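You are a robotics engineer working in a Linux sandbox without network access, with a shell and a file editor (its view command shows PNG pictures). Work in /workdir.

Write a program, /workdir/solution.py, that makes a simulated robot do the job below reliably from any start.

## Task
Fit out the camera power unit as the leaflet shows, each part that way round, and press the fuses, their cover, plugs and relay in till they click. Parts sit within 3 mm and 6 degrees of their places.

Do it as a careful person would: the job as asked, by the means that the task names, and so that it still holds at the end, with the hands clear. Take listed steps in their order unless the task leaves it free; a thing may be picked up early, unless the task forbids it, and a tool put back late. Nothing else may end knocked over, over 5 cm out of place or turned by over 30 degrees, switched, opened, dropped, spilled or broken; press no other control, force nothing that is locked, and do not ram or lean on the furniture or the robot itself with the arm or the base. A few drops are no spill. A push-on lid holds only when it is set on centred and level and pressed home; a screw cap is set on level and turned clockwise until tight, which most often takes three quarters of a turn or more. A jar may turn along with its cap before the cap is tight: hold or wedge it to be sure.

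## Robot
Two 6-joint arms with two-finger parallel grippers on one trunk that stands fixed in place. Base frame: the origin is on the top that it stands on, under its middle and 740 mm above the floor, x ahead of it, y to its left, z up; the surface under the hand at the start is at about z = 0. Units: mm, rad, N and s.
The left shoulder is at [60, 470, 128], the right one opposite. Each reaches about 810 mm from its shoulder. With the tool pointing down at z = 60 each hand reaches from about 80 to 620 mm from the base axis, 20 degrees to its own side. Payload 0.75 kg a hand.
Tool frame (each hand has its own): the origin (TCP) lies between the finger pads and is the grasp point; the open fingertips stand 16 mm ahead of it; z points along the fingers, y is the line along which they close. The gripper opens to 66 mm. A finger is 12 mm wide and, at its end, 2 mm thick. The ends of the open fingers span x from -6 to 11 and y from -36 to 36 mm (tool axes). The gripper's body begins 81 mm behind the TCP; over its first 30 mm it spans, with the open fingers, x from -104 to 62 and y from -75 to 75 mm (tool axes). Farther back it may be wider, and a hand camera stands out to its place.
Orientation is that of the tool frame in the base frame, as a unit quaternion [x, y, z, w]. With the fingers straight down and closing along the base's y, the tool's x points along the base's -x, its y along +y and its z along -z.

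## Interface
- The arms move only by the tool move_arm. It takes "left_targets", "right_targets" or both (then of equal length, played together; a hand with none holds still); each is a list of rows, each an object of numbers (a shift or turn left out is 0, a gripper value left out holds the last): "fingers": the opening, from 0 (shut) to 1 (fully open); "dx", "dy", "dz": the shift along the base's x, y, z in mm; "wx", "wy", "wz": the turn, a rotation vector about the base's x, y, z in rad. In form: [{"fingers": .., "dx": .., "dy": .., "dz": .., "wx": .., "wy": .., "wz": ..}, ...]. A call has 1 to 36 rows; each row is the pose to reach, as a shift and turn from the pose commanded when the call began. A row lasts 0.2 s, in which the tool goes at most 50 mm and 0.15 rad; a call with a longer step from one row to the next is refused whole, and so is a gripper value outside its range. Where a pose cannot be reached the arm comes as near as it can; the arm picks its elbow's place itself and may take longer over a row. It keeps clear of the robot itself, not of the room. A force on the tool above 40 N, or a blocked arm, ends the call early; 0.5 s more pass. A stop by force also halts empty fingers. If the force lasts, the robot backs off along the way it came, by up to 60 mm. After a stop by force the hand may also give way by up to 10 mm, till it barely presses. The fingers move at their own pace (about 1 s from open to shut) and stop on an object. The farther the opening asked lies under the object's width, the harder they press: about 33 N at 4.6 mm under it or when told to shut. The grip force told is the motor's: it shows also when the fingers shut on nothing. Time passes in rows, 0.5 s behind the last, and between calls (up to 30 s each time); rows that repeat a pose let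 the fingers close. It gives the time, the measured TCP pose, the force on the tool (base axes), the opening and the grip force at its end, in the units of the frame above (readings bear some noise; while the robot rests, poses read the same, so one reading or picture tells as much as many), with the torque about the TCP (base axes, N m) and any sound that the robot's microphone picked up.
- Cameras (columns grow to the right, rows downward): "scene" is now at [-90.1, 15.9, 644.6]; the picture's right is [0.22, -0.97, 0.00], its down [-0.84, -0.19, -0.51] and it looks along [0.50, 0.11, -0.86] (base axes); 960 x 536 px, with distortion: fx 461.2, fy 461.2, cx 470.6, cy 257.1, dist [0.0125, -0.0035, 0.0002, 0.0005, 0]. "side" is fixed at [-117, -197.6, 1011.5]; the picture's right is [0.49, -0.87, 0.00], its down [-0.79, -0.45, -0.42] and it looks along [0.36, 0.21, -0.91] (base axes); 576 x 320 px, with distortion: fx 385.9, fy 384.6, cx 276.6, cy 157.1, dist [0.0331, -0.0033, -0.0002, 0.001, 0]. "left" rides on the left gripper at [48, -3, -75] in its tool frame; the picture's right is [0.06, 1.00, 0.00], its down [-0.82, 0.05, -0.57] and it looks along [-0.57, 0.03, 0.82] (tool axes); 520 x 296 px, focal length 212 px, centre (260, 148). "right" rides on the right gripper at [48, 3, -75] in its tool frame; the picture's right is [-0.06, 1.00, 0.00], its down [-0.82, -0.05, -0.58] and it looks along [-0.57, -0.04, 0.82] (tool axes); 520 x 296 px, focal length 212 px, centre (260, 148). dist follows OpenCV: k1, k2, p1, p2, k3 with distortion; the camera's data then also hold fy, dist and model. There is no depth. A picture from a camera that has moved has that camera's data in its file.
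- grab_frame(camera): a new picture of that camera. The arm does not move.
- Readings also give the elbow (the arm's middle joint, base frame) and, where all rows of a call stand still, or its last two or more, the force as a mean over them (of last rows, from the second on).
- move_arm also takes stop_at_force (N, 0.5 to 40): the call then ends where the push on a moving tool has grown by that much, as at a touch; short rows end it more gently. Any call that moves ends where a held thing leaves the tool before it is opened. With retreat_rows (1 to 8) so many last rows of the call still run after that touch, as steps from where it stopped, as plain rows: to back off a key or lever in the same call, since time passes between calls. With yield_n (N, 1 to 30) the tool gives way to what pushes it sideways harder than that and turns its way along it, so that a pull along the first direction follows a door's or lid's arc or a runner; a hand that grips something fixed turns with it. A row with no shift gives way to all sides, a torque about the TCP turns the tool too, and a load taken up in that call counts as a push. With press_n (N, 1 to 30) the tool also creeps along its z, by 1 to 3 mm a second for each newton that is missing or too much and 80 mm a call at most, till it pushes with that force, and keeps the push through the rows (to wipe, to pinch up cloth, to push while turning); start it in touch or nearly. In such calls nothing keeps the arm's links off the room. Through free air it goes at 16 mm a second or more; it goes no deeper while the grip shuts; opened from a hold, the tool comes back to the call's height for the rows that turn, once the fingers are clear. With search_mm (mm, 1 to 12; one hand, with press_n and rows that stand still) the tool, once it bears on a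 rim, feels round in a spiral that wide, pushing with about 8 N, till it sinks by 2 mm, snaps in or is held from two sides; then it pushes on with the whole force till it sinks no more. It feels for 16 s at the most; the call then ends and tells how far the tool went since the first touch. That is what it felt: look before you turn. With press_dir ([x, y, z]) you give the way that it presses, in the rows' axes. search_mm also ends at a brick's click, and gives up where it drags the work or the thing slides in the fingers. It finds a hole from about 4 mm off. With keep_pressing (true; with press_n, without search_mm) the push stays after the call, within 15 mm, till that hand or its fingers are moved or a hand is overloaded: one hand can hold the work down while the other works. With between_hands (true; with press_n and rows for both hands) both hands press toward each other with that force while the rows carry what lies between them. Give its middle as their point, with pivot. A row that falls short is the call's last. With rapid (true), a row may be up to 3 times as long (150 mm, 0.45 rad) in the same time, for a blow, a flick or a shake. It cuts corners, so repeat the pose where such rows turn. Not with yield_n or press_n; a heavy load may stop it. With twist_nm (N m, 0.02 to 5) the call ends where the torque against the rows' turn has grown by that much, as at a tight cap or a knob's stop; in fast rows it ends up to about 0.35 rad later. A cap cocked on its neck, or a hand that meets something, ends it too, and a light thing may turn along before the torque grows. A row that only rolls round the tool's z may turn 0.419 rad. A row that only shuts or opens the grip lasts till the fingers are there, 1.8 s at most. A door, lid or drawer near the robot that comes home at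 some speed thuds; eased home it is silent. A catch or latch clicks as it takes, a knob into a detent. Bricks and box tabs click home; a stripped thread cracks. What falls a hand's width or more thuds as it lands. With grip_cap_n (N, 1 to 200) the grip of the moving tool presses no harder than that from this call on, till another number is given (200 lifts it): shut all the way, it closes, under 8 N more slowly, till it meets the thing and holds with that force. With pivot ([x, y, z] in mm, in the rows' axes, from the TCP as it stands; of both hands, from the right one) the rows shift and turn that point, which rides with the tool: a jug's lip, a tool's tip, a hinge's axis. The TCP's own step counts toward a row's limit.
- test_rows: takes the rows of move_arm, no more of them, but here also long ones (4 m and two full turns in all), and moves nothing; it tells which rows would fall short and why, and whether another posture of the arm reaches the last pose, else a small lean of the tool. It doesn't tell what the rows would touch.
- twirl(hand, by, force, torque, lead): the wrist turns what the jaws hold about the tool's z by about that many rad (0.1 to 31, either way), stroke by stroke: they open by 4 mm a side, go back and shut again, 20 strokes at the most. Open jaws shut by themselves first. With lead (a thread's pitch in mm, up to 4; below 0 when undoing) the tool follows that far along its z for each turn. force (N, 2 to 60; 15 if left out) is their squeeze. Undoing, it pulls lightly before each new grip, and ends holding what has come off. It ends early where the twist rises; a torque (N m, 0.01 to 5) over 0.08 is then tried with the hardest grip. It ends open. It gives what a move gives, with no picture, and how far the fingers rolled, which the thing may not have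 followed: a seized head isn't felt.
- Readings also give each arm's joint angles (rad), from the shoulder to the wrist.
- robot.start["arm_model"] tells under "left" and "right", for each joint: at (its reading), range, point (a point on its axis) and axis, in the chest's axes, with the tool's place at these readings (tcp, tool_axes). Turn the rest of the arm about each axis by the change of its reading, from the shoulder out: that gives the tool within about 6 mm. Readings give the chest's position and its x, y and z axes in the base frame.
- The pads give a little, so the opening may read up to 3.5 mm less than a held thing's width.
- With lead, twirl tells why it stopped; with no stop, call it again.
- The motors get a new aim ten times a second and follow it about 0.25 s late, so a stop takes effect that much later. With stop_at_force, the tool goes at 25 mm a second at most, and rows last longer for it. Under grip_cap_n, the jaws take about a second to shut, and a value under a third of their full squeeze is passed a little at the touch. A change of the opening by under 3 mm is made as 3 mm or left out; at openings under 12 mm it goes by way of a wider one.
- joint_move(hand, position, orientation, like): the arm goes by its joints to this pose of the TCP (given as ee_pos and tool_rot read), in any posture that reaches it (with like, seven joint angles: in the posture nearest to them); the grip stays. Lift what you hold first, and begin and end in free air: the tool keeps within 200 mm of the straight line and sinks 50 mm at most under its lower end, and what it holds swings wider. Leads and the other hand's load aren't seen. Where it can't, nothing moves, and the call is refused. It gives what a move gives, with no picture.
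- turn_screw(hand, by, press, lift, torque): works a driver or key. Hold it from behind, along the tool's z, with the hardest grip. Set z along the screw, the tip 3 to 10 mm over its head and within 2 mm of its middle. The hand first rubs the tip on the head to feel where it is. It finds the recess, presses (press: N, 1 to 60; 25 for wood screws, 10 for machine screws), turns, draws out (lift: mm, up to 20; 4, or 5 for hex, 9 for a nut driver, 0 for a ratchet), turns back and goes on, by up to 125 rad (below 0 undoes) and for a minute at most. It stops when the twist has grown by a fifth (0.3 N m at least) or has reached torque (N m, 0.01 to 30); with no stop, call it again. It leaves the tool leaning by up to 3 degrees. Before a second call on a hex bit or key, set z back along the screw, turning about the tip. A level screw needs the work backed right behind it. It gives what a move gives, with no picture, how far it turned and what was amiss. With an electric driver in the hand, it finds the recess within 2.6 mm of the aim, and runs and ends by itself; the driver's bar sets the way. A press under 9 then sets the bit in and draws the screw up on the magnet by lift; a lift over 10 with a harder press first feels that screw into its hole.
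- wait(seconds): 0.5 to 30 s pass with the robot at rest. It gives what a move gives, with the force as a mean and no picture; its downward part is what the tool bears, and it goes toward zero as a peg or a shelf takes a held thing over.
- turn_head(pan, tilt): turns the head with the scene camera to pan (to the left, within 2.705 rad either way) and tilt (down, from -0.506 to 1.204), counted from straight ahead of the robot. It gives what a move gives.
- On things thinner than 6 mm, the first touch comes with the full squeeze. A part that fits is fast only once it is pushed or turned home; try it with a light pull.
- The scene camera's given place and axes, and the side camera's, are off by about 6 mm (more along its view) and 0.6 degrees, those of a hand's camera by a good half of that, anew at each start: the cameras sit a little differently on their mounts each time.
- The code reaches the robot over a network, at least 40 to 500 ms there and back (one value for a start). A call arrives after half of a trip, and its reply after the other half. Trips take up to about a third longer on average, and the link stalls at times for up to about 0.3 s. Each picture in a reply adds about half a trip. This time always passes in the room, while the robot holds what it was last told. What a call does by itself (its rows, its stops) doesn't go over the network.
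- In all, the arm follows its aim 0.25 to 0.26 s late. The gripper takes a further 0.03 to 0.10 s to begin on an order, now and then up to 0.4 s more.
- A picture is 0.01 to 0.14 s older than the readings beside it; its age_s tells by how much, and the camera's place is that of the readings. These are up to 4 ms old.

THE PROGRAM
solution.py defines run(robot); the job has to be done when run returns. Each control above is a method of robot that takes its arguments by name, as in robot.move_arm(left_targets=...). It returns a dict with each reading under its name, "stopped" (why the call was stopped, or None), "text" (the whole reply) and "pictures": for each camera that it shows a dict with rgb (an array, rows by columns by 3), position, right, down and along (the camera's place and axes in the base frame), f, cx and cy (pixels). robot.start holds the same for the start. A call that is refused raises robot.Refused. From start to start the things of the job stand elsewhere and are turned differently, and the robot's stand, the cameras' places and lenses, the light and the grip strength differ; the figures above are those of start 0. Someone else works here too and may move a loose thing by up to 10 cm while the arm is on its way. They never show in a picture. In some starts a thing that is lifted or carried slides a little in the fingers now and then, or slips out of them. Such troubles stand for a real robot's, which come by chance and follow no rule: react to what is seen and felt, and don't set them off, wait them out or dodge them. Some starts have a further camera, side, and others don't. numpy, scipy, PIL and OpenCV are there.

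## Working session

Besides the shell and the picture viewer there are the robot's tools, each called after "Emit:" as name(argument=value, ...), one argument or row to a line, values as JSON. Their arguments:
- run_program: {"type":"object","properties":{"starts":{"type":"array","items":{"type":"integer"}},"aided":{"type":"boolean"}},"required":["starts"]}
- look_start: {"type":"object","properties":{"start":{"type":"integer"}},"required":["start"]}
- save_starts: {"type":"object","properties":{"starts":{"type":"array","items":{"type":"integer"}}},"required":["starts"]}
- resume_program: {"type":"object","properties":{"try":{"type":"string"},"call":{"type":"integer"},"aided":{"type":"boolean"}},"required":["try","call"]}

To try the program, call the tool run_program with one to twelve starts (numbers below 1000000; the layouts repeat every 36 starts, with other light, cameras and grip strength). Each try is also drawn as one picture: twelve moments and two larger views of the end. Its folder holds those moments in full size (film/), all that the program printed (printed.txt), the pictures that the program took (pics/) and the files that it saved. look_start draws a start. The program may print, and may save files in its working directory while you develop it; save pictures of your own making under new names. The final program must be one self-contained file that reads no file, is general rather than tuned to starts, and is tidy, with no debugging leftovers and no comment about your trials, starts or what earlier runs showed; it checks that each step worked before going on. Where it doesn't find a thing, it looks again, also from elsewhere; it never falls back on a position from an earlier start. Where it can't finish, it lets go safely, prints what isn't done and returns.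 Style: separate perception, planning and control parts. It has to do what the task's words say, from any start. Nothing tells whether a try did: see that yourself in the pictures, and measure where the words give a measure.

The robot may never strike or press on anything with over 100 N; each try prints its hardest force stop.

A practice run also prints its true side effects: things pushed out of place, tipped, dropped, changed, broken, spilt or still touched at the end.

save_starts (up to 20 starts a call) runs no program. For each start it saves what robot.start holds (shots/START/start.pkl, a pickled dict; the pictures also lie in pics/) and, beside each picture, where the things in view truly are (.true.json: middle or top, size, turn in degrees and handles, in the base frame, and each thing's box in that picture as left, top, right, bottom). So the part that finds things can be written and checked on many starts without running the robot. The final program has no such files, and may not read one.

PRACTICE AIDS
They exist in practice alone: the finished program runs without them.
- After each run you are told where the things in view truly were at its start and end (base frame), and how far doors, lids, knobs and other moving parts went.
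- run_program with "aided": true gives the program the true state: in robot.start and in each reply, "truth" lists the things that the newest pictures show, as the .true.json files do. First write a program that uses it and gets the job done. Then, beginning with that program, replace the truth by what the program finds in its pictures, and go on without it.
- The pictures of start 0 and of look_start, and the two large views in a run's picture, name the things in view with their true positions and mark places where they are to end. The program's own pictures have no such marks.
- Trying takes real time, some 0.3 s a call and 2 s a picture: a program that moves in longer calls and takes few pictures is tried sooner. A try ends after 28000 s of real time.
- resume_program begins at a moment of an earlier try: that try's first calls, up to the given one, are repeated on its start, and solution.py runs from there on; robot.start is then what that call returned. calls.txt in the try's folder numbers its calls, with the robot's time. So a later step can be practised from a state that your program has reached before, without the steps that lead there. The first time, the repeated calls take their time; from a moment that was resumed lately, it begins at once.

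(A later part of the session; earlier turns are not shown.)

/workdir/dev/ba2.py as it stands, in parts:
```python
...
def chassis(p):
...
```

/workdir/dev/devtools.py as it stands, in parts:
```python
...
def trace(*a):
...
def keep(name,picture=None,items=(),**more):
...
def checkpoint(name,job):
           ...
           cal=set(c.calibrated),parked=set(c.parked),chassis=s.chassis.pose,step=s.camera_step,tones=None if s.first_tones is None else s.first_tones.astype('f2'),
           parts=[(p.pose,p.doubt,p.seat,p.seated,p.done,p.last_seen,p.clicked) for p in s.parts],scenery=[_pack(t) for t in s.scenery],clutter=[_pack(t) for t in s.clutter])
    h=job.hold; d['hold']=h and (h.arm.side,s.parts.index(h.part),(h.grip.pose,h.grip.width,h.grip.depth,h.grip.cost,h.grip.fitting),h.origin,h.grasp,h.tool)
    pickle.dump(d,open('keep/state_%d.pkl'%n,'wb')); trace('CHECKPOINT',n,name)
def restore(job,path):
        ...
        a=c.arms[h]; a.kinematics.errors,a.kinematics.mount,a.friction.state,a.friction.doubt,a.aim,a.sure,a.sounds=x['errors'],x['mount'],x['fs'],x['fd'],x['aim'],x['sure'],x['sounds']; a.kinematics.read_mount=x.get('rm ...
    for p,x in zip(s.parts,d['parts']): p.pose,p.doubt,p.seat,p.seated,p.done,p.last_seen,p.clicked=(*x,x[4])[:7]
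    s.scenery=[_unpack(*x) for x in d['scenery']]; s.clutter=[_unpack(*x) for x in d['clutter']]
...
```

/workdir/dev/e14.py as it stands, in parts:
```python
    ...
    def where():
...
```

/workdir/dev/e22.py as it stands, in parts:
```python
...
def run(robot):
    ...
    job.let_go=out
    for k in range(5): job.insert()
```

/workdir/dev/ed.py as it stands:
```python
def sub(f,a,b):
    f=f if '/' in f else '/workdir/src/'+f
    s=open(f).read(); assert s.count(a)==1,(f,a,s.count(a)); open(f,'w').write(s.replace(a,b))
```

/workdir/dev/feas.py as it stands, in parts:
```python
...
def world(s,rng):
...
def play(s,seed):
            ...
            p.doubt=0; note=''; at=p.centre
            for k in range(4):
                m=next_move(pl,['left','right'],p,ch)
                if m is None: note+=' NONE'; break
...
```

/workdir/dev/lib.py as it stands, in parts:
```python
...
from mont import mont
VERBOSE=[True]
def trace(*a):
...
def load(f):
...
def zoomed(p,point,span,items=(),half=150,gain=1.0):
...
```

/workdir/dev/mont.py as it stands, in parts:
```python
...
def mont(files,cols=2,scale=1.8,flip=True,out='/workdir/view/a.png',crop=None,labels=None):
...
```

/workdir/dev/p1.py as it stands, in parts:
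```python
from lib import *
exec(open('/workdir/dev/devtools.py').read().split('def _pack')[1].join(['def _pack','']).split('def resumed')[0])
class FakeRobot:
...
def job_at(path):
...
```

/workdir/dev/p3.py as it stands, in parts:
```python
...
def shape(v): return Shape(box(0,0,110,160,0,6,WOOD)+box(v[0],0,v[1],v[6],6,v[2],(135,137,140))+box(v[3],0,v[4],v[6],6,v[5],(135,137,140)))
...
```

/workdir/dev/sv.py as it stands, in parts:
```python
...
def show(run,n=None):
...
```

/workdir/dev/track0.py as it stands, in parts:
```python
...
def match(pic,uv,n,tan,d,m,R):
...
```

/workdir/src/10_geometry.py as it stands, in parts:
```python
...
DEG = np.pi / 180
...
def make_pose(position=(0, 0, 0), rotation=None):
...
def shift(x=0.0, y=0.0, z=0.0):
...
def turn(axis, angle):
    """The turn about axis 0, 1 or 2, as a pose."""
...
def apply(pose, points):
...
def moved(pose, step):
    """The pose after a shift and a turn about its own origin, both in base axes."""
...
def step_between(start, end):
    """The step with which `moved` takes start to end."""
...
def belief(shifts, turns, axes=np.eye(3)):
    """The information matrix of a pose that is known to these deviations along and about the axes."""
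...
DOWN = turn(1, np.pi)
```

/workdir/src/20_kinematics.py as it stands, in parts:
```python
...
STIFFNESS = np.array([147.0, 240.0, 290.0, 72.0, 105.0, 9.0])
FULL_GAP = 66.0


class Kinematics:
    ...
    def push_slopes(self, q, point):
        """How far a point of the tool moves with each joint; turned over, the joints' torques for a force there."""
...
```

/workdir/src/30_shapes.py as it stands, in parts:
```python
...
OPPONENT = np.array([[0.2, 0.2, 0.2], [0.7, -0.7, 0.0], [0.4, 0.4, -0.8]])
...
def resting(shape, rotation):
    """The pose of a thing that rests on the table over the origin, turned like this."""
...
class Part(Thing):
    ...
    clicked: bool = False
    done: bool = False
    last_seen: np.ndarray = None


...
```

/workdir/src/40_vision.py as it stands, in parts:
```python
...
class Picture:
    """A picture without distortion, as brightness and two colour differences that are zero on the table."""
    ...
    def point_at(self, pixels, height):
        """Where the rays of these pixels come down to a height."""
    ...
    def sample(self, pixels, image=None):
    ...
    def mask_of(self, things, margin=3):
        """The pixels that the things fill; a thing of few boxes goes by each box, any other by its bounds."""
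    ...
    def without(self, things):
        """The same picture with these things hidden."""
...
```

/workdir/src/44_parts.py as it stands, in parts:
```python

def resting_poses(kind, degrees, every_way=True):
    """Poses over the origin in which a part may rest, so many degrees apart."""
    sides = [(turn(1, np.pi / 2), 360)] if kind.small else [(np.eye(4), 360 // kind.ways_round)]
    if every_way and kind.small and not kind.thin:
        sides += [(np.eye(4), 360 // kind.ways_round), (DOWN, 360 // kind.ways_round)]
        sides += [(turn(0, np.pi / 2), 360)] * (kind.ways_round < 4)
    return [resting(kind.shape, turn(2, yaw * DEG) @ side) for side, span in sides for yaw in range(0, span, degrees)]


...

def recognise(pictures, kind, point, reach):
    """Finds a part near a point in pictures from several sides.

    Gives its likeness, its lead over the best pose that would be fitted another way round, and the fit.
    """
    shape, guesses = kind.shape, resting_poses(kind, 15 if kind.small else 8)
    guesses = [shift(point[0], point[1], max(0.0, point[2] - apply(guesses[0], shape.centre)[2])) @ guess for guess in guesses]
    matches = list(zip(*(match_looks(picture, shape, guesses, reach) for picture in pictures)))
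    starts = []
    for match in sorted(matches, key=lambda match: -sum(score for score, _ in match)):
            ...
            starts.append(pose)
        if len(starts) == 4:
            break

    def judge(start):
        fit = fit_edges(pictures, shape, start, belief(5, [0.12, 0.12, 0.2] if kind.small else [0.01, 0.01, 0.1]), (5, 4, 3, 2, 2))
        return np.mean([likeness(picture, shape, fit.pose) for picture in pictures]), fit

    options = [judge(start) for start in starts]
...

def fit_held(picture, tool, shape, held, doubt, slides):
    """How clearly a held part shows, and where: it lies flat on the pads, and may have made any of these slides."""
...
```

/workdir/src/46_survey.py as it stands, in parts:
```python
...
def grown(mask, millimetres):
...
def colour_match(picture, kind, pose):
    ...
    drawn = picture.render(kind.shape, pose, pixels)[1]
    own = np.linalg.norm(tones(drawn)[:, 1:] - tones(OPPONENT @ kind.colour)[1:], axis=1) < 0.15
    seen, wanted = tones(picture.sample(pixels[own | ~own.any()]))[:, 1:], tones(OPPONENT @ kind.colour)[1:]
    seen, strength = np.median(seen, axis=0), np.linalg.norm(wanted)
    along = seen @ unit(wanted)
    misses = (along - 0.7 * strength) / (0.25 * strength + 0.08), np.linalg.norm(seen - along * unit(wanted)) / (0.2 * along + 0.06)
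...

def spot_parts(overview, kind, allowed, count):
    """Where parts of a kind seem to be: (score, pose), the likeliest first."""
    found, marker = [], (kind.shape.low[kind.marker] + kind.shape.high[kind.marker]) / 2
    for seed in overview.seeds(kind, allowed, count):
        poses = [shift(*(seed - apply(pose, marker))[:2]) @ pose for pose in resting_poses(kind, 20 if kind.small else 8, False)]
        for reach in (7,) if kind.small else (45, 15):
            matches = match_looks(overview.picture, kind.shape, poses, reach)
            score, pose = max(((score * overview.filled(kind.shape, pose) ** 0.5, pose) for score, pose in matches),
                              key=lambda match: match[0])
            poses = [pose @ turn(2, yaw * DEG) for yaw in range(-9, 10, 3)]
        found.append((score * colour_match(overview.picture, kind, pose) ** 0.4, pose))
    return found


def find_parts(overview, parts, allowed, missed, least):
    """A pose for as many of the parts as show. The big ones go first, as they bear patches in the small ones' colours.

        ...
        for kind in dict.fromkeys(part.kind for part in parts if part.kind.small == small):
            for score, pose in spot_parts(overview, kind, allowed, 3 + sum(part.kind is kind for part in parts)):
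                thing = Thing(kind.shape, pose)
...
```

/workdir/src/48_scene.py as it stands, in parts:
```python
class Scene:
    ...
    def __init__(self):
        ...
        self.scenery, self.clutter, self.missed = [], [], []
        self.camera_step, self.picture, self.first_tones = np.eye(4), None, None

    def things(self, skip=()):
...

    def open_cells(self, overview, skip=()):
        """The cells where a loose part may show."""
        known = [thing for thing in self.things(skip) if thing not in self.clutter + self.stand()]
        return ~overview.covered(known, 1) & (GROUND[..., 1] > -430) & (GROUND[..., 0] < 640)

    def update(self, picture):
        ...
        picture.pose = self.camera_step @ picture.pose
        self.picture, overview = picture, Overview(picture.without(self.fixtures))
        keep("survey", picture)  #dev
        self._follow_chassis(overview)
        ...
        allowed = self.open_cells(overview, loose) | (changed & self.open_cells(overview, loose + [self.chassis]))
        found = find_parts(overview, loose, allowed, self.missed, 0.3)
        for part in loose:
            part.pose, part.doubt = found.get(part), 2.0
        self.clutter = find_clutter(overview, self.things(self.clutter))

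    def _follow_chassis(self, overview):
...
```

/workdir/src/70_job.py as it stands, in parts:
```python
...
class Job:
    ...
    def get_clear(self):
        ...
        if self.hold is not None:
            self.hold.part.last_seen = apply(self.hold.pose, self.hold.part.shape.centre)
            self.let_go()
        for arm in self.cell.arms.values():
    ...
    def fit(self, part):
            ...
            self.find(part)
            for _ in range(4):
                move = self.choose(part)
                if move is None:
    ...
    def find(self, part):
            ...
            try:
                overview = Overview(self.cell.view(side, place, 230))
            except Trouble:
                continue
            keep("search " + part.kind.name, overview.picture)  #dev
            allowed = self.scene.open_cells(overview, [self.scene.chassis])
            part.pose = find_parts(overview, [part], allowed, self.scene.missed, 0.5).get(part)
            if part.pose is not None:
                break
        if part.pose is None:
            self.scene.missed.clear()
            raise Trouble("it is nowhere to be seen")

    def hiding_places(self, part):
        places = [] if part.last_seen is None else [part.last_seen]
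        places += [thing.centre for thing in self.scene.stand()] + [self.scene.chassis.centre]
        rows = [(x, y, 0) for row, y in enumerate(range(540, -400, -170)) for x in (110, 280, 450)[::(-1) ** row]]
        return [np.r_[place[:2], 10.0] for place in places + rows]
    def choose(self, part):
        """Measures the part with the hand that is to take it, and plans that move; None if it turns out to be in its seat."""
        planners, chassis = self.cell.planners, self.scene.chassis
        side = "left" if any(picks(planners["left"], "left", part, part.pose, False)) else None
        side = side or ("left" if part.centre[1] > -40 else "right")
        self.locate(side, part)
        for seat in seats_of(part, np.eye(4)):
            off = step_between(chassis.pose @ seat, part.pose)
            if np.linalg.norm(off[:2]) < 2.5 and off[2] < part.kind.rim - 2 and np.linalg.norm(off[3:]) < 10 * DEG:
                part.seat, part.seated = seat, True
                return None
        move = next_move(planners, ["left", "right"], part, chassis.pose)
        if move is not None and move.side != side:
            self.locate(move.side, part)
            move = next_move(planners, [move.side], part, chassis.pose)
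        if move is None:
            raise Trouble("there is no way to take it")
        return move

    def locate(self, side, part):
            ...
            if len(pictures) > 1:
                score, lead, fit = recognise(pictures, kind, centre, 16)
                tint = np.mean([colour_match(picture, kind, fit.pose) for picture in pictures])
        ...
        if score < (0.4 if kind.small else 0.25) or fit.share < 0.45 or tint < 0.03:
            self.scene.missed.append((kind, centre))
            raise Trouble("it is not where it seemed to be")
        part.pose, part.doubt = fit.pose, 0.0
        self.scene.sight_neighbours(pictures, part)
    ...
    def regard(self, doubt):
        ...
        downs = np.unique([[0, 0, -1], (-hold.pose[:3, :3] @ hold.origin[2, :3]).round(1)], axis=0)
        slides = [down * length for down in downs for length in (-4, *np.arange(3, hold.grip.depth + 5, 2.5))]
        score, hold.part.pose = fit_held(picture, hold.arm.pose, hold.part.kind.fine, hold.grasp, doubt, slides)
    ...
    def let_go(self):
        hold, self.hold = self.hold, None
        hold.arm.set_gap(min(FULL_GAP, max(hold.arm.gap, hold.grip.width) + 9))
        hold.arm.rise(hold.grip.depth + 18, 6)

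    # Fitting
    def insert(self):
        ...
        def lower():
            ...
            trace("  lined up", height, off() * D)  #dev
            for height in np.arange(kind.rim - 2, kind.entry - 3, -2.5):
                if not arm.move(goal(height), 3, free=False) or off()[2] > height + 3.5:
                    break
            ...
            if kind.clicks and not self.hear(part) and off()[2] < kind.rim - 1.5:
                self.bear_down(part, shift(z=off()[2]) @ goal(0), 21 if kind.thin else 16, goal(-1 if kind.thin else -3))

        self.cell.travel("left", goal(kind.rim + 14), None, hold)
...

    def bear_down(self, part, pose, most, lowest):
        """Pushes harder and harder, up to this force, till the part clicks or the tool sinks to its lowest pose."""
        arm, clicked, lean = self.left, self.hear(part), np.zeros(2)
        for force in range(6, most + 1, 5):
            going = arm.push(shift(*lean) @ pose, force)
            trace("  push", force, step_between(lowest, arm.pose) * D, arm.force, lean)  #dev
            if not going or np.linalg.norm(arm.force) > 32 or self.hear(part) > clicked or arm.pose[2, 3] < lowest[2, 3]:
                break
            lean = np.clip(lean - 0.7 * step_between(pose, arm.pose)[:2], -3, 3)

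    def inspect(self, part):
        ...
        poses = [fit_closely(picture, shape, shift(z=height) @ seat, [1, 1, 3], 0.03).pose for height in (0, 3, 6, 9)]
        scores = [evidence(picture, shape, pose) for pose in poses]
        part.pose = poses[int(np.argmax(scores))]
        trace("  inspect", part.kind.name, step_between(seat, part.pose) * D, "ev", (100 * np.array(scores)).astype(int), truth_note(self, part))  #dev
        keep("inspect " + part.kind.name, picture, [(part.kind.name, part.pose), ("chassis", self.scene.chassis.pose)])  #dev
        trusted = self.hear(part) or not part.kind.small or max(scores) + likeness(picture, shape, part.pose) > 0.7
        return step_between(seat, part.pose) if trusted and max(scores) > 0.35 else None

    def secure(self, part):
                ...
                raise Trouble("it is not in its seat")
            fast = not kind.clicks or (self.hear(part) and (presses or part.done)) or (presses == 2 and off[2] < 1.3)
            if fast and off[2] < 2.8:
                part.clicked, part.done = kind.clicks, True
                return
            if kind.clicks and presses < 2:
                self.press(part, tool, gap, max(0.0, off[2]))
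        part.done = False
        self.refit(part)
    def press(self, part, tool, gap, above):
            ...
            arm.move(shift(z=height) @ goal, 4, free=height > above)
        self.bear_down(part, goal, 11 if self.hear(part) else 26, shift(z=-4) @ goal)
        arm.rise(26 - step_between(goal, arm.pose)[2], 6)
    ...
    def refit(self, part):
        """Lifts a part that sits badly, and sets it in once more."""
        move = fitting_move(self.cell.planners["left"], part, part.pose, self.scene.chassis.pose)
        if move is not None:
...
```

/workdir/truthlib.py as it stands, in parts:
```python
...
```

View /workdir/view/a.png

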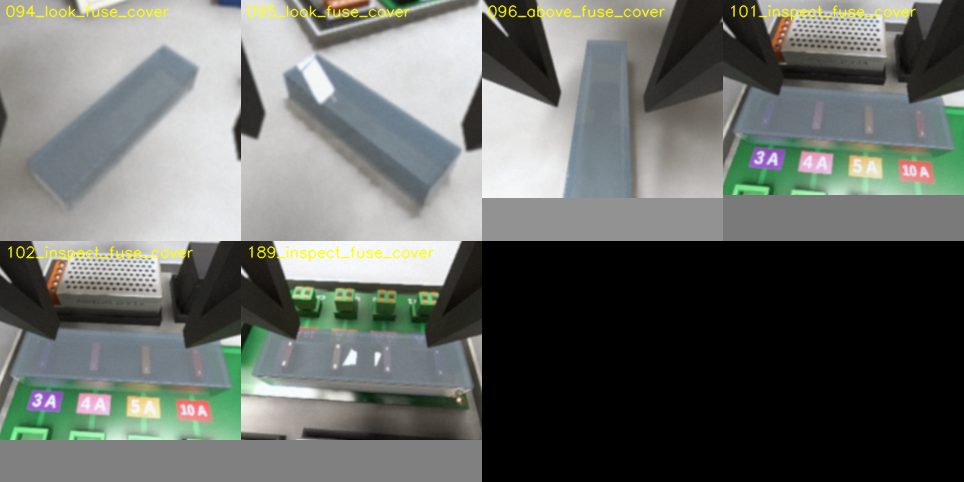

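```bash
cd /workdir && cp -r src /tmp/src_028 && cat > src/52_grips.py <<'E'


@dataclass(eq=False)
class Grip:
    """A way to hold a part: the tool's pose in the part's frame, and the width between the pads.

    A steeply leaning grip lets the hand turn the part by a right angle; `up` is the part's axis that can then point up.
    """
    pose: np.ndarray
    width: float
    depth: float
    cost: float
    up: tuple


def upward(pose):
    """The axis of a thing that points up most nearly."""
    axis = int(abs(pose[2, :3]).argmax())
    return tuple(np.eye(3)[axis] * np.sign(pose[2, axis]))


def laid(shape, up):
    """The pose over the origin in which a thing rests with this axis up."""
    return resting(shape, make_pose(rotation=Rotation.align_vectors([[0, 0, 1]], [up])[0].as_matrix()))


def turns_to_stand(kind, up):
    """How often a part that lies this way up must be turned to stand upright."""
    if up[2]:
        return 0 if up[2] > 0 else 2
    return 1 if kind.shape.size[1 if up[0] else 0] < WIDEST else 2


def leaning_tool(tilt, forward, level):
    """The tool over the origin, leaning about y, with the lower corner of its fingertips at this level."""
    tool = turn(1, tilt * DEG) @ DOWN
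    corners = apply(tool, TIP_CORNERS)
    lowest = corners[corners[:, 2].argmin()]
    return shift(forward - (lowest[0] if tilt < -40 else corners[:, 0].mean()), 0, level - lowest[2]) @ tool


def grips_on(kind, up):
    """The ways to hold a part that lies this way up, the cheapest first."""
    low, high = kind.shape.low[0], kind.shape.high[0]
    centre = (low + high) / 2 if kind.small else kind.shape.centre
    grips = []
    for across in (axis for axis in range(3) if not up[axis] and kind.shape.size[axis] < WIDEST):
        width = kind.shape.size[across]
        for closing in (np.eye(3)[across], -np.eye(3)[across]):
            along = np.cross(closing, up)
            length, height = abs(along) @ (high - low), np.abs(up) @ (high - low)
            frame = make_pose(np.where(closing, kind.shape.centre, centre), np.c_[along, closing, up])
            full = min(kind.grip_depth, height - 0.3)
            for share, cost in ((1.0, 0.0), (0.65, 2.0)):
                depth, cost = share * full, cost + (0.0 if across == 1 else 1.0 if across == 0 else 2.0 + 20 / height)
                for tilt in (0, -15, 15, -30, 30, 40):
                    tool = leaning_tool(tilt, -0.5 * depth * np.tan(tilt * DEG), height / 2 - depth)
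                    grips.append(Grip(frame @ tool, width, depth, cost + abs(tilt) / 25, up))
                depth, inset = (depth, 0.2 * full) if kind.small else (share * min(height / 2 + 8, 45), min(length / 2, 45))
                for tilt in (-50, -44) if turns_to_stand(kind, -along) < turns_to_stand(kind, up) else ():
                    tool = leaning_tool(tilt, inset - length / 2, height / 2 - depth)
                    grips.append(Grip(frame @ tool, width, depth, cost + 0.1 * (tilt + 50), tuple(-along)))
    return sorted(grips, key=lambda grip: grip.cost)


def opening_for(planner, part, pose, grip):
    """The widest useful opening with which the hand comes down over the part unhindered, and its clearance."""
    tool = pose @ grip.pose
    best = (-np.inf, 0.0)
    for slack in (7.0, 4.0, 2.5):
        gap = min(grip.width + 2 * slack, FULL_GAP)
        room = planner.room_at([tool, shift(z=grip.depth + 8) @ tool], gap, [part])
        best = max(best, (min(room, 1.5), gap))
        if room > 1.5 or room < -6:
            break
    return best[::-1]


def seats_of(part, chassis):
    return [chassis @ part.seat @ turn(2, 2 * np.pi * way / part.kind.ways_round) for way in range(part.kind.ways_round)]


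def best_seat(planner, part, chassis, held, width):
    """Which way round a part held like this goes into its seat best, and the cost of that.

    A thin part is rocked where the arm gives way across it under the push.
    """
    options = []
    for way, seat in enumerate(seats_of(part, chassis)):
        tool = seat @ held
        poses = [shift(z=height) @ tool for height in (part.kind.entry, part.kind.rim + 20)]
        room = planner.room_at(poses, min(width + 8, FULL_GAP), [part])
        if room > -0.5:
            q = planner.posture(poses[0])
            slopes = planner.kinematics.push_slopes(q, TIP)
            give = abs(seat[:3, 0] @ slopes @ (slopes[2] / STIFFNESS)) / 1000
            options.append((strain(q) + max(0, 1 - room / 2) + 7 * give * part.kind.thin, way))
    return min(options, default=(np.inf, None))[::-1]


def free_spots(things, part, chassis):
    """Places on the table with room round them; the roomy ones near the chassis and between the arms come first."""
    spots = np.mgrid[120:441:20, -220:421:20, 5:6].reshape(3, -1).T.astype(float)
    room = clearances(things, spots, np.full(len(spots), np.linalg.norm(part.shape.size) / 2 + 18))
    costs = np.linalg.norm(spots - (chassis[:3, 3] + [-60, -90, 0]), axis=1) - 6 * room
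    return spots[room > 0][np.argsort(costs[room > 0])] * [1, 1, 0]


def places_at(spot, shape, up):
    flat = laid(shape, up)
    return [shift(*spot) @ turn(2, yaw * DEG) @ flat for yaw in range(0, 360, 30)]


def spare_place(planner, part, origin, held, width):
    """Where to lay a held part down again, the same side up as at its origin."""
    for spot in free_spots(planner.scene.things([part]), part, planner.scene.chassis.pose):
        places = places_at(spot, part.shape, upward(origin))
        for place in sorted(places, key=lambda place: strain(planner.posture(place @ held)))[:3]:
            if planner.room_at([shift(z=4) @ place @ held], min(width + 12, FULL_GAP), [part]) > 3:
                return place
    return origin


@dataclass
class Move:
    """One handling of a part: into its seat, or, where it has a place, onto the table."""
    side: str
    grip: Grip
    gap: float
    cost: float
    place: np.ndarray = None


class Handling:
    """Plans the next move of one part. The left hand fits; either hand may first lay the part down where that is easy."""

    def __init__(self, planners, part, chassis):
        self.planners, self.part, self.chassis = planners, part, chassis
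        self.known_prospects = {}

    def pick(self, side, pose, grip):
        """The move that begins with this grip on the part at this pose, or None."""
        planner = self.planners[side]
        q = planner.posture(pose @ grip.pose)
        gap, room = (0.0, -np.inf) if q is None else opening_for(planner, self.part, pose, grip)
        if room < -2.5:
            return None
        return Move(side, grip, gap, grip.cost + strain(q) + 2 * (1.5 - room) + max(0, 14 + grip.width - gap) / 8)

    def picks(self, side):
        grips = grips_on(self.part.kind, upward(self.part.pose))
        return filter(None, (self.pick(side, self.part.pose, grip) for grip in grips))

    def fits(self, grip, up):
        """Whether a grip leads into the seat; a large part must be seen standing first."""
        return grip.up[2] > 0 and (self.part.kind.small or up[2] > 0)

    def prospects(self, up):
        """The left hand's grips on the part when it lies this way up, each with the cost of what must follow."""
        def afterwards(grip):
            turns = turns_to_stand(self.part.kind, grip.up)
            seat = best_seat(self.planners["left"], self.part, self.chassis, grip.pose, grip.width) if self.fits(grip, up) else None
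            return seat[1] if seat and seat[0] is not None else 8 + 6 * turns + 6 * (grip.up == up)

        if up not in self.known_prospects:
            prospects = [(afterwards(grip), grip) for grip in grips_on(self.part.kind, up)]
            self.known_prospects[up] = sorted(prospects, key=lambda prospect: prospect[0] + prospect[1].cost)
        return self.known_prospects[up]

    def onward(self, pose, most=np.inf, dearest_sequel=np.inf):
        """The left hand's cheapest move from a pose, with all that must follow counted in; None if it costs over `most`."""
        best = None
        for afterwards, grip in self.prospects(upward(pose)):
            if afterwards + grip.cost >= most:
                break
            move = self.pick("left", pose, grip) if afterwards < dearest_sequel else None
            if move is not None and move.cost + afterwards < most:
                best, move.cost = move, move.cost + afterwards
                most = move.cost
        return best

    def fitting_move(self):
        return self.onward(self.part.pose, dearest_sequel=8)

    def staging_move(self, sides, most):
        """A move that lays the part down elsewhere or another way up, and costs less than `most` with all that follows."""
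        part, options, best = self.part, [], None
        for move in (move for side in sides for move in self.picks(side) if move.grip.cost < 8):
            for up in {upward(part.pose), move.grip.up} - ({(0, 0, 1)} if part.kind.thin else set()):
                afterwards, grip = self.prospects(up)[0]
                cost = move.cost + (part.kind.small and up != upward(part.pose))
                options.append((cost + afterwards + grip.cost, cost, move, up))
        options = sorted(options, key=lambda option: option[0])[:8]
        for rank, spot in enumerate(free_spots(self.planners["left"].scene.things([part]), part, self.chassis)):
            for least, cost, move, up in options:
                planner = self.planners[move.side]
                for place in places_at(spot, part.shape, up) if least < most else ():
                    here = cost + strain(planner.posture(place @ move.grip.pose)) + 0.01 * rank
                    onward = self.onward(place, most - here)
                    if onward is not None and opening_for(planner, part, place, move.grip)[1] >= 1.5:
                        best = Move(move.side, move.grip, move.gap, here + onward.cost, place)
                        most = best.cost
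            if not options or most - options[0][0] < 1.0 + 0.05 * rank:
                break
        return best

    def next_move(self, sides):
        """The part's next handling by one of these hands: straight into its seat if that is easy, else by way of the table."""
        direct = self.fitting_move() if "left" in sides else None
        if direct is not None and direct.cost < 2.5:
            return direct
        return self.staging_move(sides, np.inf if direct is None else direct.cost - 1.2) or direct


def pressing_tool(planner, part, seat, q):
    """The tool's pose in the part's frame, and its opening, with both fingertips side by side on the part's top."""
    lengthwise = turn(2, 0.0 if part.shape.size[1] >= part.shape.size[0] else np.pi / 2)
    gap = min(0.45 * part.shape.size[:2].max(), 50.0)

    def cost(tool):
        joints = planner.posture(seat @ tool)
        if joints is None:
            return np.inf
        return strain(joints) + 0.2 * abs(joints - q).max() + max(0, 3 - planner.room_at([seat @ tool], gap, [part]))

    return min((shift(z=part.shape.size[2]) @ lengthwise @ turn(2, yaw) @ DOWN @ shift(*-TIP) for yaw in (0, np.pi)), key=cost), gap
E
cat > /tmp/ed2.py <<'E'
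import sys; sys.path.insert(0,'dev')
from ed import sub
sub('20_kinematics.py','FULL_GAP = 66.0\n','FULL_GAP, WIDEST = 66.0, 58.0\n')
sub('30_shapes.py','''    done: bool = False
''','''    done: bool = False
    tumbled: bool = False
''')
# perception
sub('44_parts.py','''def resting_poses(kind, degrees, every_way=True):
    """Poses over the origin in which a part may rest, so many degrees apart."""
    sides = [(turn(1, np.pi / 2), 360)] if kind.small else [(np.eye(4), 360 // kind.ways_round)]
    if every_way and kind.small and not kind.thin:
        sides += [(np.eye(4), 360 // kind.ways_round), (DOWN, 360 // kind.ways_round)]
        sides += [(turn(0, np.pi / 2), 360)] * (kind.ways_round < 4)
    return [resting(kind.shape, turn(2, yaw * DEG) @ side) for side, span in sides for yaw in range(0, span, degrees)]
''','''def resting_poses(kind, degrees, every_way):
    """Poses over the origin in which a part may rest, so many degrees apart: every way up, or in the likeliest way."""
    ends = [(end, 360 // kind.ways_round) for end in (np.eye(4), DOWN)]
    sides = [(turn(1, np.pi / 2) @ turn(2, way * np.pi / 2), 360) for way in range(4 // kind.ways_round)]
    ways = sides + ends if every_way and not kind.thin else sides[:1] if kind.small else ends[:1]
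    return [resting(kind.shape, turn(2, yaw * DEG) @ way) for way, span in ways for yaw in range(0, span, degrees)]


def lowest_point(shape, pose):
    return apply(pose, shape.corners)[:, 2].min()
''')
sub('44_parts.py','''def recognise(pictures, kind, point, reach):
    """Finds a part near a point in pictures from several sides.
''','''def recognise(pictures, part):
    """Finds a part near where it is thought to be, in pictures from several sides.
''')
sub('44_parts.py','''    shape, guesses = kind.shape, resting_poses(kind, 15 if kind.small else 8)
    guesses = [shift(point[0], point[1], max(0.0, point[2] - apply(guesses[0], shape.centre)[2])) @ guess for guess in guesses]
    matches = list(zip(*(match_looks(picture, shape, guesses, reach) for picture in pictures)))
''','''    kind, shape, every_way = part.kind, part.shape, part.kind.small or part.tumbled
    place = shift(*part.centre[:2], max(0.0, lowest_point(shape, part.pose)))
    guesses = [place @ guess for guess in resting_poses(kind, 15 if kind.small else 8, every_way)]
    matches = list(zip(*(match_looks(picture, shape, guesses, 26 if part.tumbled else 16) for picture in pictures)))
''')
sub('44_parts.py','''        if len(starts) == 4:
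''','''        if len(starts) == (8 if part.tumbled else 4):
''')
sub('44_parts.py','''belief(5, [0.12, 0.12, 0.2] if kind.small else [0.01, 0.01, 0.1]), (5, 4, 3, 2, 2))
        return np.mean([likeness(picture, shape, fit.pose) for picture in pictures]), fit
''','''belief(5, [0.12, 0.12, 0.2] if every_way else [0.01, 0.01, 0.1]), (5, 4, 3, 2, 2))
        sunk = max(0.0, -3 - lowest_point(shape, fit.pose))
        return np.mean([likeness(picture, shape, fit.pose) for picture in pictures]) - 0.04 * sunk, fit
''')
sub('46_survey.py','''    own = np.linalg.norm(tones(drawn)[:, 1:] - tones(OPPONENT @ kind.colour)[1:], axis=1) < 0.15
    seen, wanted = tones(picture.sample(pixels[own | ~own.any()]))[:, 1:], tones(OPPONENT @ kind.colour)[1:]
    seen, strength = np.median(seen, axis=0), np.linalg.norm(wanted)
''','''    wanted = tones(OPPONENT @ kind.colour)[1:]
    own = np.linalg.norm(tones(drawn)[:, 1:] - wanted, axis=1) < 0.15
    if not own.any():
        return 0.3
    seen, strength = np.median(tones(picture.sample(pixels[own]))[:, 1:], axis=0), np.linalg.norm(wanted)
''')
sub('46_survey.py','''def spot_parts(overview, kind, allowed, count):
    """Where parts of a kind seem to be: (score, pose), the likeliest first."""
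    found, marker = [], (kind.shape.low[kind.marker] + kind.shape.high[kind.marker]) / 2
    for seed in overview.seeds(kind, allowed, count):
        poses = [shift(*(seed - apply(pose, marker))[:2]) @ pose for pose in resting_poses(kind, 20 if kind.small else 8, False)]
        for reach in (7,) if kind.small else (45, 15):
            matches = match_looks(overview.picture, kind.shape, poses, reach)
            score, pose = max(((score * overview.filled(kind.shape, pose) ** 0.5, pose) for score, pose in matches),
                              key=lambda match: match[0])
            poses = [pose @ turn(2, yaw * DEG) for yaw in range(-9, 10, 3)]
        found.append((score * colour_match(overview.picture, kind, pose) ** 0.4, pose))
    return found


def find_parts(overview, parts, allowed, missed, least):
''','''def spot_part(overview, kind, seed, anchor, every_way):
    """The score and pose of a part of this kind that has its anchor point about at the seed."""
    poses = [shift(*(seed - apply(pose, anchor))[:2]) @ pose for pose in resting_poses(kind, 20 if kind.small else 8, every_way)]
    for reach in (7,) if kind.small else (45, 15):
        matches = match_looks(overview.picture, kind.shape, poses, reach)
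        score, pose = max(((score * overview.filled(kind.shape, pose) ** 0.5, pose) for score, pose in matches),
                          key=lambda match: match[0])
        poses = [moved(pose, [0, 0, 0, 0, 0, yaw * DEG]) for yaw in range(-9, 10, 3)]
    return score * colour_match(overview.picture, kind, pose) ** 0.4, pose


def spot_parts(overview, parts, allowed, fresh):
    """Where parts of one kind seem to be, as (score, pose); a large one that has tumbled is also sought among fresh cells."""
    kind, tumbled = parts[0].kind, any(part.tumbled for part in parts)
    marker = (kind.shape.low[kind.marker] + kind.shape.high[kind.marker]) / 2
    seeds = [(seed, marker) for seed in overview.seeds(kind, allowed, 3 + len(parts))]
    if tumbled and not kind.small:
        pieces = patches(grown(grown(fresh & allowed & ~overview.bare, 8), -8), 700)[:4]
        seeds += [(overview.picture.point_at(overview.pixels[piece].mean(0), 20), kind.shape.centre) for piece in pieces]
    return [spot_part(overview, kind, seed, anchor, tumbled) for seed, anchor in seeds]


def find_parts(overview, parts, allowed, fresh, missed, least):
''')
sub('46_survey.py','''spot_parts(overview, kind, allowed, 3 + sum(part.kind is kind for part in parts)):''','''spot_parts(overview, [part for part in parts if part.kind is kind], allowed, fresh):''')
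sub('48_scene.py','''    def open_cells(self, overview, skip=()):
        """The cells where a loose part may show."""
        known = [thing for thing in self.things(skip) if thing not in self.clutter + self.stand()]
''','''    def overview(self, picture):
        """The picture spread over the table, without the robot's post and feet but with vivid things in front of them."""
        chroma = np.linalg.norm(picture.colours[..., 1:], axis=2)
        vivid = cv2.dilate((chroma > 25 + 0.4 * picture.colours[..., 0]).astype("u1"), np.ones((5, 5))) > 0
        hidden = picture.hidden | (picture.mask_of(self.fixtures) & ~vivid)
        return Overview(Picture(picture.colours, picture.focal, picture.centre, picture.pose, hidden))

    def open_cells(self, overview, skip=()):
        """The cells where a loose part may show."""
        known = [thing for thing in self.things(skip) if thing not in self.fixtures + self.clutter + self.stand()]
''')
sub('48_scene.py','''        self.picture, overview = picture, Overview(picture.without(self.fixtures))
''','''        self.picture = picture
        self.last_overview = overview = self.overview(picture)
''')
sub('48_scene.py','''        self.camera_step, self.picture, self.first_tones = np.eye(4), None, None
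''','''        self.camera_step, self.picture, self.last_overview, self.first_tones = np.eye(4), None, None, None
''')
sub('48_scene.py','''find_parts(overview, loose, allowed, self.missed, 0.3)''','''find_parts(overview, loose, allowed, changed, self.missed, 0.3)''')
sub('48_scene.py','''        self.clutter = find_clutter(overview, self.things(self.clutter))
''','''        self.note_clutter()

    def note_clutter(self):
        self.clutter = find_clutter(self.last_overview, self.things(self.clutter))

    def seek(self, part, picture):
        """Looks for a part in a picture from the hand."""
        overview = self.overview(picture)
        allowed = self.open_cells(overview, [self.chassis])
        part.pose = find_parts(overview, [part], allowed, allowed, self.missed, 0.5 if part.kind.small else 0.42).get(part)
''')
# job
sub('70_job.py','''                overview = Overview(self.cell.view(side, place, 230))
            except Trouble:
                continue
            keep("search " + part.kind.name, overview.picture)  #dev
            allowed = self.scene.open_cells(overview, [self.scene.chassis])
            part.pose = find_parts(overview, [part], allowed, self.scene.missed, 0.5).get(part)
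            if part.pose is not None:
                break
        if part.pose is None:
            self.scene.missed.clear()
''','''                picture = self.cell.view(side, place, 230)
            except Trouble:
                continue
            keep("search " + part.kind.name, picture)  #dev
            self.scene.seek(part, picture)
            if part.pose is not None:
                return self.scene.note_clutter()
        if part.pose is None:
            self.scene.missed.clear()
            part.tumbled = True
''')
sub('70_job.py','''        places += [thing.centre for thing in self.scene.stand()] + [self.scene.chassis.centre]
''','''        places += [thing.centre for thing in self.scene.clutter if thing.shape.size.max() < 160]
        places += [thing.centre for thing in self.scene.stand()] + [self.scene.chassis.centre]
''')
sub('70_job.py','''        planners, chassis = self.cell.planners, self.scene.chassis
        side = "left" if any(picks(planners["left"], "left", part, part.pose, False)) else None
        side = side or ("left" if part.centre[1] > -40 else "right")
        self.locate(side, part)
        for seat in seats_of(part, np.eye(4)):
            off = step_between(chassis.pose @ seat, part.pose)
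''','''        side = "left" if part.centre[1] > -40 or any(self.handling(part).picks("left")) else "right"
        self.locate(side, part)
        for seat in seats_of(part, np.eye(4)):
            off = step_between(self.scene.chassis.pose @ seat, part.pose)
''')
sub('70_job.py','''        move = next_move(planners, ["left", "right"], part, chassis.pose)
''','''        move = self.handling(part).next_move(["left", "right"])
''')
sub('70_job.py','''            move = next_move(planners, [move.side], part, chassis.pose)
        if move is None:
            raise Trouble("there is no way to take it")
        return move
''','''            move = self.handling(part).next_move([move.side])
        if move is None:
            raise Trouble("there is no way to take it")
        return move

    def handling(self, part):
        return Handling(self.cell.planners, part, self.scene.chassis.pose)
''')
sub('70_job.py','recognise(pictures, kind, centre, 16)','recognise(pictures, part)')
sub('70_job.py','''            self.scene.missed.append((kind, centre))
''','''            self.scene.missed.append((kind, centre))
            part.tumbled |= sum(other is kind for other, _ in self.scene.missed) > 1
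''')
sub('70_job.py','for _ in range(4):\n                move = self.choose','for _ in range(5):\n                move = self.choose')
sub('70_job.py','''            self.hold.part.last_seen = apply(self.hold.pose, self.hold.part.shape.centre)
''','''            self.hold.part.last_seen, self.hold.part.tumbled = apply(self.hold.pose, self.hold.part.shape.centre), True
''')
sub('70_job.py','(-4, *np.arange(3, hold.grip.depth + 5, 2.5))','np.arange(3, hold.grip.depth + 5, 2.5)')
sub('70_job.py','''        hold.arm.rise(hold.grip.depth + 18, 6)
''','''        hold.arm.rise(max(0.0, top - apply(hold.arm.pose, TIP_CORNERS)[:, 2].min()) + 18, 6)
''')
sub('70_job.py','''        hold, self.hold = self.hold, None
''','''        hold, self.hold = self.hold, None
        top = apply(hold.pose, hold.part.shape.corners)[:, 2].max()
''')
sub('70_job.py','''            for height in np.arange(kind.rim - 2, kind.entry - 3, -2.5):
''','''            for height in np.arange(kind.rim - 2, kind.entry - (0.5 if kind.thin else 3), -2.5):
''')
sub('70_job.py','''                self.bear_down(part, shift(z=off()[2]) @ goal(0), 21 if kind.thin else 16, goal(-1 if kind.thin else -3))
''','''                self.bear_down(part, goal(0), 16, -1 if kind.thin else -3, 1.6 if kind.thin else 4.0)
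''')
sub('70_job.py','''    def bear_down(self, part, pose, most, lowest):
        """Pushes harder and harder, up to this force, till the part clicks or the tool sinks to its lowest pose."""
        arm, clicked, lean = self.left, self.hear(part), np.zeros(2)
        for force in range(6, most + 1, 5):
            going = arm.push(shift(*lean) @ pose, force)
            trace("  push", force, step_between(lowest, arm.pose) * D, arm.force, lean)  #dev
            if not going or np.linalg.norm(arm.force) > 32 or self.hear(part) > clicked or arm.pose[2, 3] < lowest[2, 3]:
                break
            lean = np.clip(lean - 0.7 * step_between(pose, arm.pose)[:2], -3, 3)
''','''    def bear_down(self, part, goal, most, lowest, aside):
        """Pushes harder and harder, up to this force, till the part clicks or the tool gets this far under or off its goal."""
        arm, clicked, lean = self.left, self.hear(part), np.zeros(2)
        off = step_between(goal, arm.pose)
        for force in range(6, most + 1, 5):
            going = arm.push(shift(*lean, max(0.0, off[2])) @ goal, force)
            off = step_between(goal, arm.pose)
            trace("  push", force, off * D, arm.force, lean)  #dev
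            astray = off[2] < lowest or (force > 6 and np.linalg.norm(off[:2]) > aside)
            if astray or not going or np.linalg.norm(arm.force) > 32 or self.hear(part) > clicked:
                break
            lean = np.clip(lean - 0.5 * off[:2], -3, 3)
''')
sub('70_job.py','self.bear_down(part, goal, 11 if self.hear(part) else 26, shift(z=-4) @ goal)','self.bear_down(part, goal, 11 if self.hear(part) else 26, -4, 4.0)')
sub('70_job.py','move = fitting_move(self.cell.planners["left"], part, part.pose, self.scene.chassis.pose)','move = self.handling(part).fitting_move()')
sub('70_job.py','''        scores = [evidence(picture, shape, pose) for pose in poses]
        part.pose = poses[int(np.argmax(scores))]
''','''        scores = [evidence(picture, shape, pose) for pose in poses]
        part.pose = poses[int(np.argmax(scores))]
        if part.kind.thin and not self.hear(part):
            part.pose = fit_rocked(picture, shape, seat, part.pose)
''')
sub('70_job.py','''max(scores) + likeness(picture, shape, part.pose) > 0.7
        return step_between(seat, part.pose) if trusted and max(scores) > 0.35 else None
''','''clearness(picture, shape, part.pose) > 0.7
        return step_between(seat, part.pose) if trusted and evidence(picture, shape, part.pose) > 0.35 else None
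''')
sub('70_job.py','''            fast = not kind.clicks or (self.hear(part) and (presses or part.done)) or (presses == 2 and off[2] < 1.3)
''','''            tilt = np.linalg.norm(off[3:5])
            home = presses == 2 and off[2] < 1.3 and np.linalg.norm(off[:2]) < 1.5 and tilt < 4 * DEG
            fast = not kind.clicks or (self.hear(part) and (presses or part.done)) or home
''')
sub('70_job.py','''            if kind.clicks and presses < 2:
                self.press(part, tool, gap, max(0.0, off[2]))
''','''            if not kind.clicks or presses == 2 or tilt > 11 * DEG:
                break
            self.press(part, tool, gap, max(0.0, off[2]))
''')
sub('44_parts.py','''def fit_held(''','''def clearness(picture, shape, pose):
    return evidence(picture, shape, pose) + likeness(picture, shape, pose)


def fit_rocked(picture, shape, seat, upright):
    """The pose of a fuse that stands loose in its slot: the upright one, unless a leaning one shows more clearly."""
    starts = [shift(z=4.6) @ seat @ turn(0, roll * DEG) @ turn(1, pitch * DEG)
              for roll in (-14, 0, 14) for pitch in ((-14, 0, 14) if roll else (-26, -14, 14, 26))]
    poses = [upright] + [fit_closely(picture, shape, start, [1, 1, 1], 0.06).pose for start in starts]
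    return max(poses, key=lambda pose: clearness(picture, shape, pose) - 0.08 * (pose is not upright))


def fit_held(''')
E
python3 /tmp/ed2.py
python3 - <<'E'
import sys; sys.path.insert(0,'/workdir/dev')
from ed import sub
sub('/workdir/dev/devtools.py','h.grip.fitting','h.grip.up')
sub('/workdir/dev/devtools.py',"p.last_seen,p.clicked) for","p.last_seen,p.clicked,p.tumbled) for")
sub('/workdir/dev/devtools.py',"p.last_seen,p.clicked=(*x,x[4])[:7]","p.last_seen,p.clicked,p.tumbled=(*x,False)[:8]")
sub('/workdir/dev/feas.py',"m=next_move(pl,['left','right'],p,ch)","t0=time.time(); m=Handling(pl,p,ch).next_move(['left','right']); t0=time.time()-t0; note+=' SLOW%d'%t0 if t0>12 else ''")
sub('/workdir/dev/feas.py',"for k in range(4)","for k in range(5)")
E
(time python3 dev/feas.py 1 0 1 2 3 4 5) 2>&1 | cut -c1-260
```

```text
0 [313. 100.] miss 0 
1 [313. 100.] miss 0 
2 [313. 200.] miss 0 
3 [313. 100.] miss 0 
4 [263. 150.] miss 0 
5 [313. 200.] miss 0 

real	0m40.508s
user	0m40.512s
sys	0m0.077s
```

```bash
cd /workdir && cat > dev/w5.py <<'E'
from feas import *
rng=np.random.default_rng(1)
for s,idx,up,at in [(0,1,(0,1,0),(140,110)),(0,1,(0,0,-1),(160,250)),(3,0,(0,-1,0),(150,0)),(3,6,(0,1,0),(150,120)),(3,6,(0,0,-1),(150,150)),(1,7,(0,0,-1),(170,100)),(1,11,(0,0,-1),(170,20)),(1,11,(1,0,0),(170,20)),(1,1,(0,-1,0),(170,-200))]:
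    sc,pl,miss=world(s,rng); ch=sc.chassis.pose; p=sc.parts[idx]
    for o in sc.parts[:idx]: o.pose=ch@o.seat; o.doubt=0; o.seated=True
    p.pose=shift(*at)@turn(2,rng.uniform(0,6.3))@laid(p.shape,up); p.doubt=0; note=''
    for o in sc.parts[idx+1:]:
        if o.pose is not None and np.linalg.norm(o.centre-p.centre)<80: o.pose=None
    for k in range(5):
        t0=time.time(); m=Handling(pl,p,ch).next_move(['left','right'])
        if m is None: note+=' NONE'; break
        note+=' | %s cost %.1f grip %.1f w%d %ds'%(m.side,m.cost,m.grip.cost,m.grip.width,time.time()-t0)
        if m.place is None: break
        P=pl[m.side]; q=P.posture(shift(z=22)@p.pose@m.grip.pose); balls=np.vstack([hand_balls(m.grip.width),load_balls(p.shape,m.grip.pose)])
        r=P.route(q,shift(z=14)@m.place@m.grip.pose,balls,12,24,[p])
        p.pose=m.place; note+=' -> up %s at %s route %s'%(np.int32(upward(p.pose)),np.int32(p.centre[:2]),r and len(r))
    print(p.kind.name,up,note,flush=True)
E
python3 dev/w5.py
```

```text
battery (0, 1, 0)  | right cost 11.2 grip 3.1 w52 0s -> up [-1  0  0] at [ 120 -160] route 68 | left cost 0.0 grip 0.0 w43 0s -> up [0 0 1] at [120 140] route 37 | left cost 0.0 grip 0.0 w43 0s
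battery (0, 0, -1)  | left cost 8.5 grip 0.0 w43 0s -> up [-1  0  0] at [120 140] route 75 | left cost 0.0 grip 0.0 w43 0s -> up [0 0 1] at [120 140] route 37 | left cost 0.0 grip 0.0 w43 0s
supply (0, -1, 0)  | left cost 10.4 grip 2.4 w33 0s -> up [1 0 0] at [120 100] route 40 | left cost 0.0 grip 0.0 w51 0s -> up [0 0 1] at [120 100] route 62 | left cost 0.0 grip 0.0 w51 0s
fuse cover (0, 1, 0)  | left cost 10.8 grip 2.6 w28 0s -> up [1 0 0] at [120 100] route 41 | left cost 0.0 grip 0.0 w34 0s -> up [0 0 1] at [120 100] route 40 | left cost 0.0 grip 0.0 w34 0s
fuse cover (0, 0, -1)  | right cost 8.9 grip 0.0 w34 0s -> up [1 0 0] at [120 100] route 60 | left cost 0.0 grip 0.0 w34 0s -> up [0 0 1] at [120 100] route 67 | left cost 0.0 grip 0.0 w34 0s
plug (0, 0, -1)  | left cost 2.8 grip 0.0 w15 3s -> up [1 0 0] at [140  40] route 68 | left cost 0.7 grip 0.0 w15 0s
relay (0, 0, -1)  | left cost 1.1 grip 0.0 w28 1s -> up [-1  0  0] at [140  60] route 48 | left cost 0.0 grip 0.0 w28 0s
relay (1, 0, 0)  | left cost 1.0 grip 0.0 w28 0s
battery (0, -1, 0)  | right cost 10.5 grip 2.5 w52 0s -> up [-1  0  0] at [120 100] route 87 | left cost 0.0 grip 0.0 w43 0s -> up [0 0 1] at [120 100] route 42 | left cost 0.0 grip 0.0 w43 0s/workdir/src/52_grips.py:199: RuntimeWarning: invalid value encountered in scalar subtract
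  onward = self.onward(place, most - here)
```

```bash
cd /workdir && python3 - <<'E'
import sys; sys.path.insert(0,'/workdir/dev')
from ed import sub
sub('52_grips.py','''                    onward = self.onward(place, most - here)
''','''                    onward = self.onward(place, most - here) if here < most else None
''')
E
cat > dev/w6.py <<'E'
from p1 import *
ims=[]
j=job_at('runs/028_start11/keep/state_85.pkl'); sc=j.scene; part=sc.parts[1]; part.tumbled=True
fs=sorted(glob.glob('runs/028_start11/keep/*')); print([os.path.basename(f) for f in fs[14:26]])
sc.camera_step=np.eye(4); t0=time.time(); sc.update(load('runs/028_start11/keep/018_survey.pkl')['p']); print(time.time()-t0,part.centre,part.pose[2,:3])
ps=[load(f)['p'] for f in fs if re.search('0(19|20|21)_look',f)] if (re:=__import__('re')) else 0
t0=time.time(); score,lead,fit=recognise(ps[:2],part); print(time.time()-t0,score,lead,fit.share,apply(fit.pose,part.shape.centre),fit.pose[2,:3],[colour_match(p,part.kind,fit.pose) for p in ps])
print([t for t in load('runs/028_start11/keep/018_survey.pkl')['truth'] if 'battery' in t['name']])
mont([zoomed(p,part.centre,170,[(part.shape,fit.pose)],150) for p in ps],3,1,False)
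sc=Scene(); sc.update(load(sorted(glob.glob('runs/028_start13/keep/*survey*'))[1])['p']); print([(t.centre.round(),t.shape.size) for t in sc.clutter])
E
python3 dev/w6.py
```

```text
['015_above_battery.pkl', '016_held_battery.pkl', '017_survey.pkl', '018_survey.pkl', '019_look_battery.pkl', '020_look_battery.pkl', '021_look_battery.pkl', '022_above_battery.pkl', '023_survey.pkl', '024_survey.pkl', '025_look_battery.pkl', '026_look_battery.pkl']Traceback (most recent call last):
  File "/workdir/dev/w6.py", line 5, in <module>
    sc.camera_step=np.eye(4); t0=time.time(); sc.update(load('runs/028_start11/keep/018_survey.pkl')['p']); print(time.time()-t0,part.centre,part.pose[2,:3])
                                              ~~~~~~~~~^^^^^^^^^^^^^^^^^^^^^^^^^^^^^^^^^^^^^^^^^^^^^^^^^^^
  File "/workdir/src/48_scene.py", line 55, in update
    self._follow_chassis(overview)
    ~~~~~~~~~~~~~~~~~~~~^^^^^^^^^^
  File "/workdir/src/48_scene.py", line 78, in _follow_chassis
    trace("  chassis from the head", fit.share, fit.count, step_between(self.chassis.pose, fit.pose) * D)  #dev
                                                                                                       ^
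NameError: name 'D' is not defined
```

View /workdir/view/a.png

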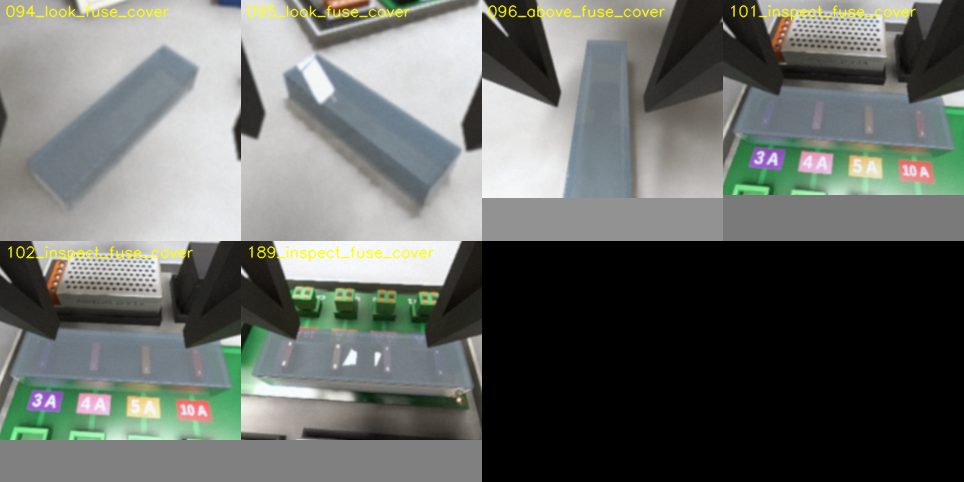

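```bash
cd /workdir && sed -i 's/^VERBOSE=\[True\]/import numpy as np; VERBOSE=[True]; D=np.array([1,1,1,57,57,57])/' dev/lib.py && python3 dev/w6.py 2>&1 | cut -c1-330
```

```text
['015_above_battery.pkl', '016_held_battery.pkl', '017_survey.pkl', '018_survey.pkl', '019_look_battery.pkl', '020_look_battery.pkl', '021_look_battery.pkl', '022_above_battery.pkl', '023_survey.pkl', '024_survey.pkl', '025_look_battery.pkl', '026_look_battery.pkl']
  chassis from the head 0.9186440677966101 271 [-0.02  0.01 -0.    0.   -0.   -0.02]
  spotted batt 92 (140 108) fuse 81 (537 356) plug 94 (438 -61) rela 93 (271 -282) plug 91 (163 7) plug 89 (168 -96) red  88 (392 -218) plug 86 (68 -128) pink 78 (468 -12) purp 74 (83 20) oran 65 (273 -188)
11.862651586532593 [140.54 108.58  21.55] [-0.  1.  0.]
2.8723607063293457 0.8022339642047882 0.027690470218658447 0.8611111111111112 [139.39 108.38  21.59] [-0.    1.    0.01] [0.6706805564733092, 0.5662528970514608, 0.6624871252226839]
[{'name': 'backup battery', 'centre': [144.0, 109.0, 22.0], 'size': [97.0, 43.0, 52.0], 'yaw': -105.0, 'tilt': 90, 'foot_top_z': [0.0, 43.0]}]
  spotted fuse 85 (408 376) batt 85 (266 298) supp 51 (42 310) rela 93 (368 272) plug 92 (434 3) red  91 (210 -137) purp 91 (150 -239) plug 89 (149 10) plug 83 (71 -74) plug 83 (374 -64) oran 79 (129 -34) pink 77 (200 -185)
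[(array([424., 549., 135.]), array([989., 300., 270.])), (array([ 712., -391.,  135.]), array([389., 500., 270.])), (array([ 262., -591.,   28.]), array([ 98., 100.,  55.])), (array([ 406., -611.,   28.]), array([90., 60., 55.])), (array([  73., -621.,   28.]), array([80., 40., 55.]))]
```

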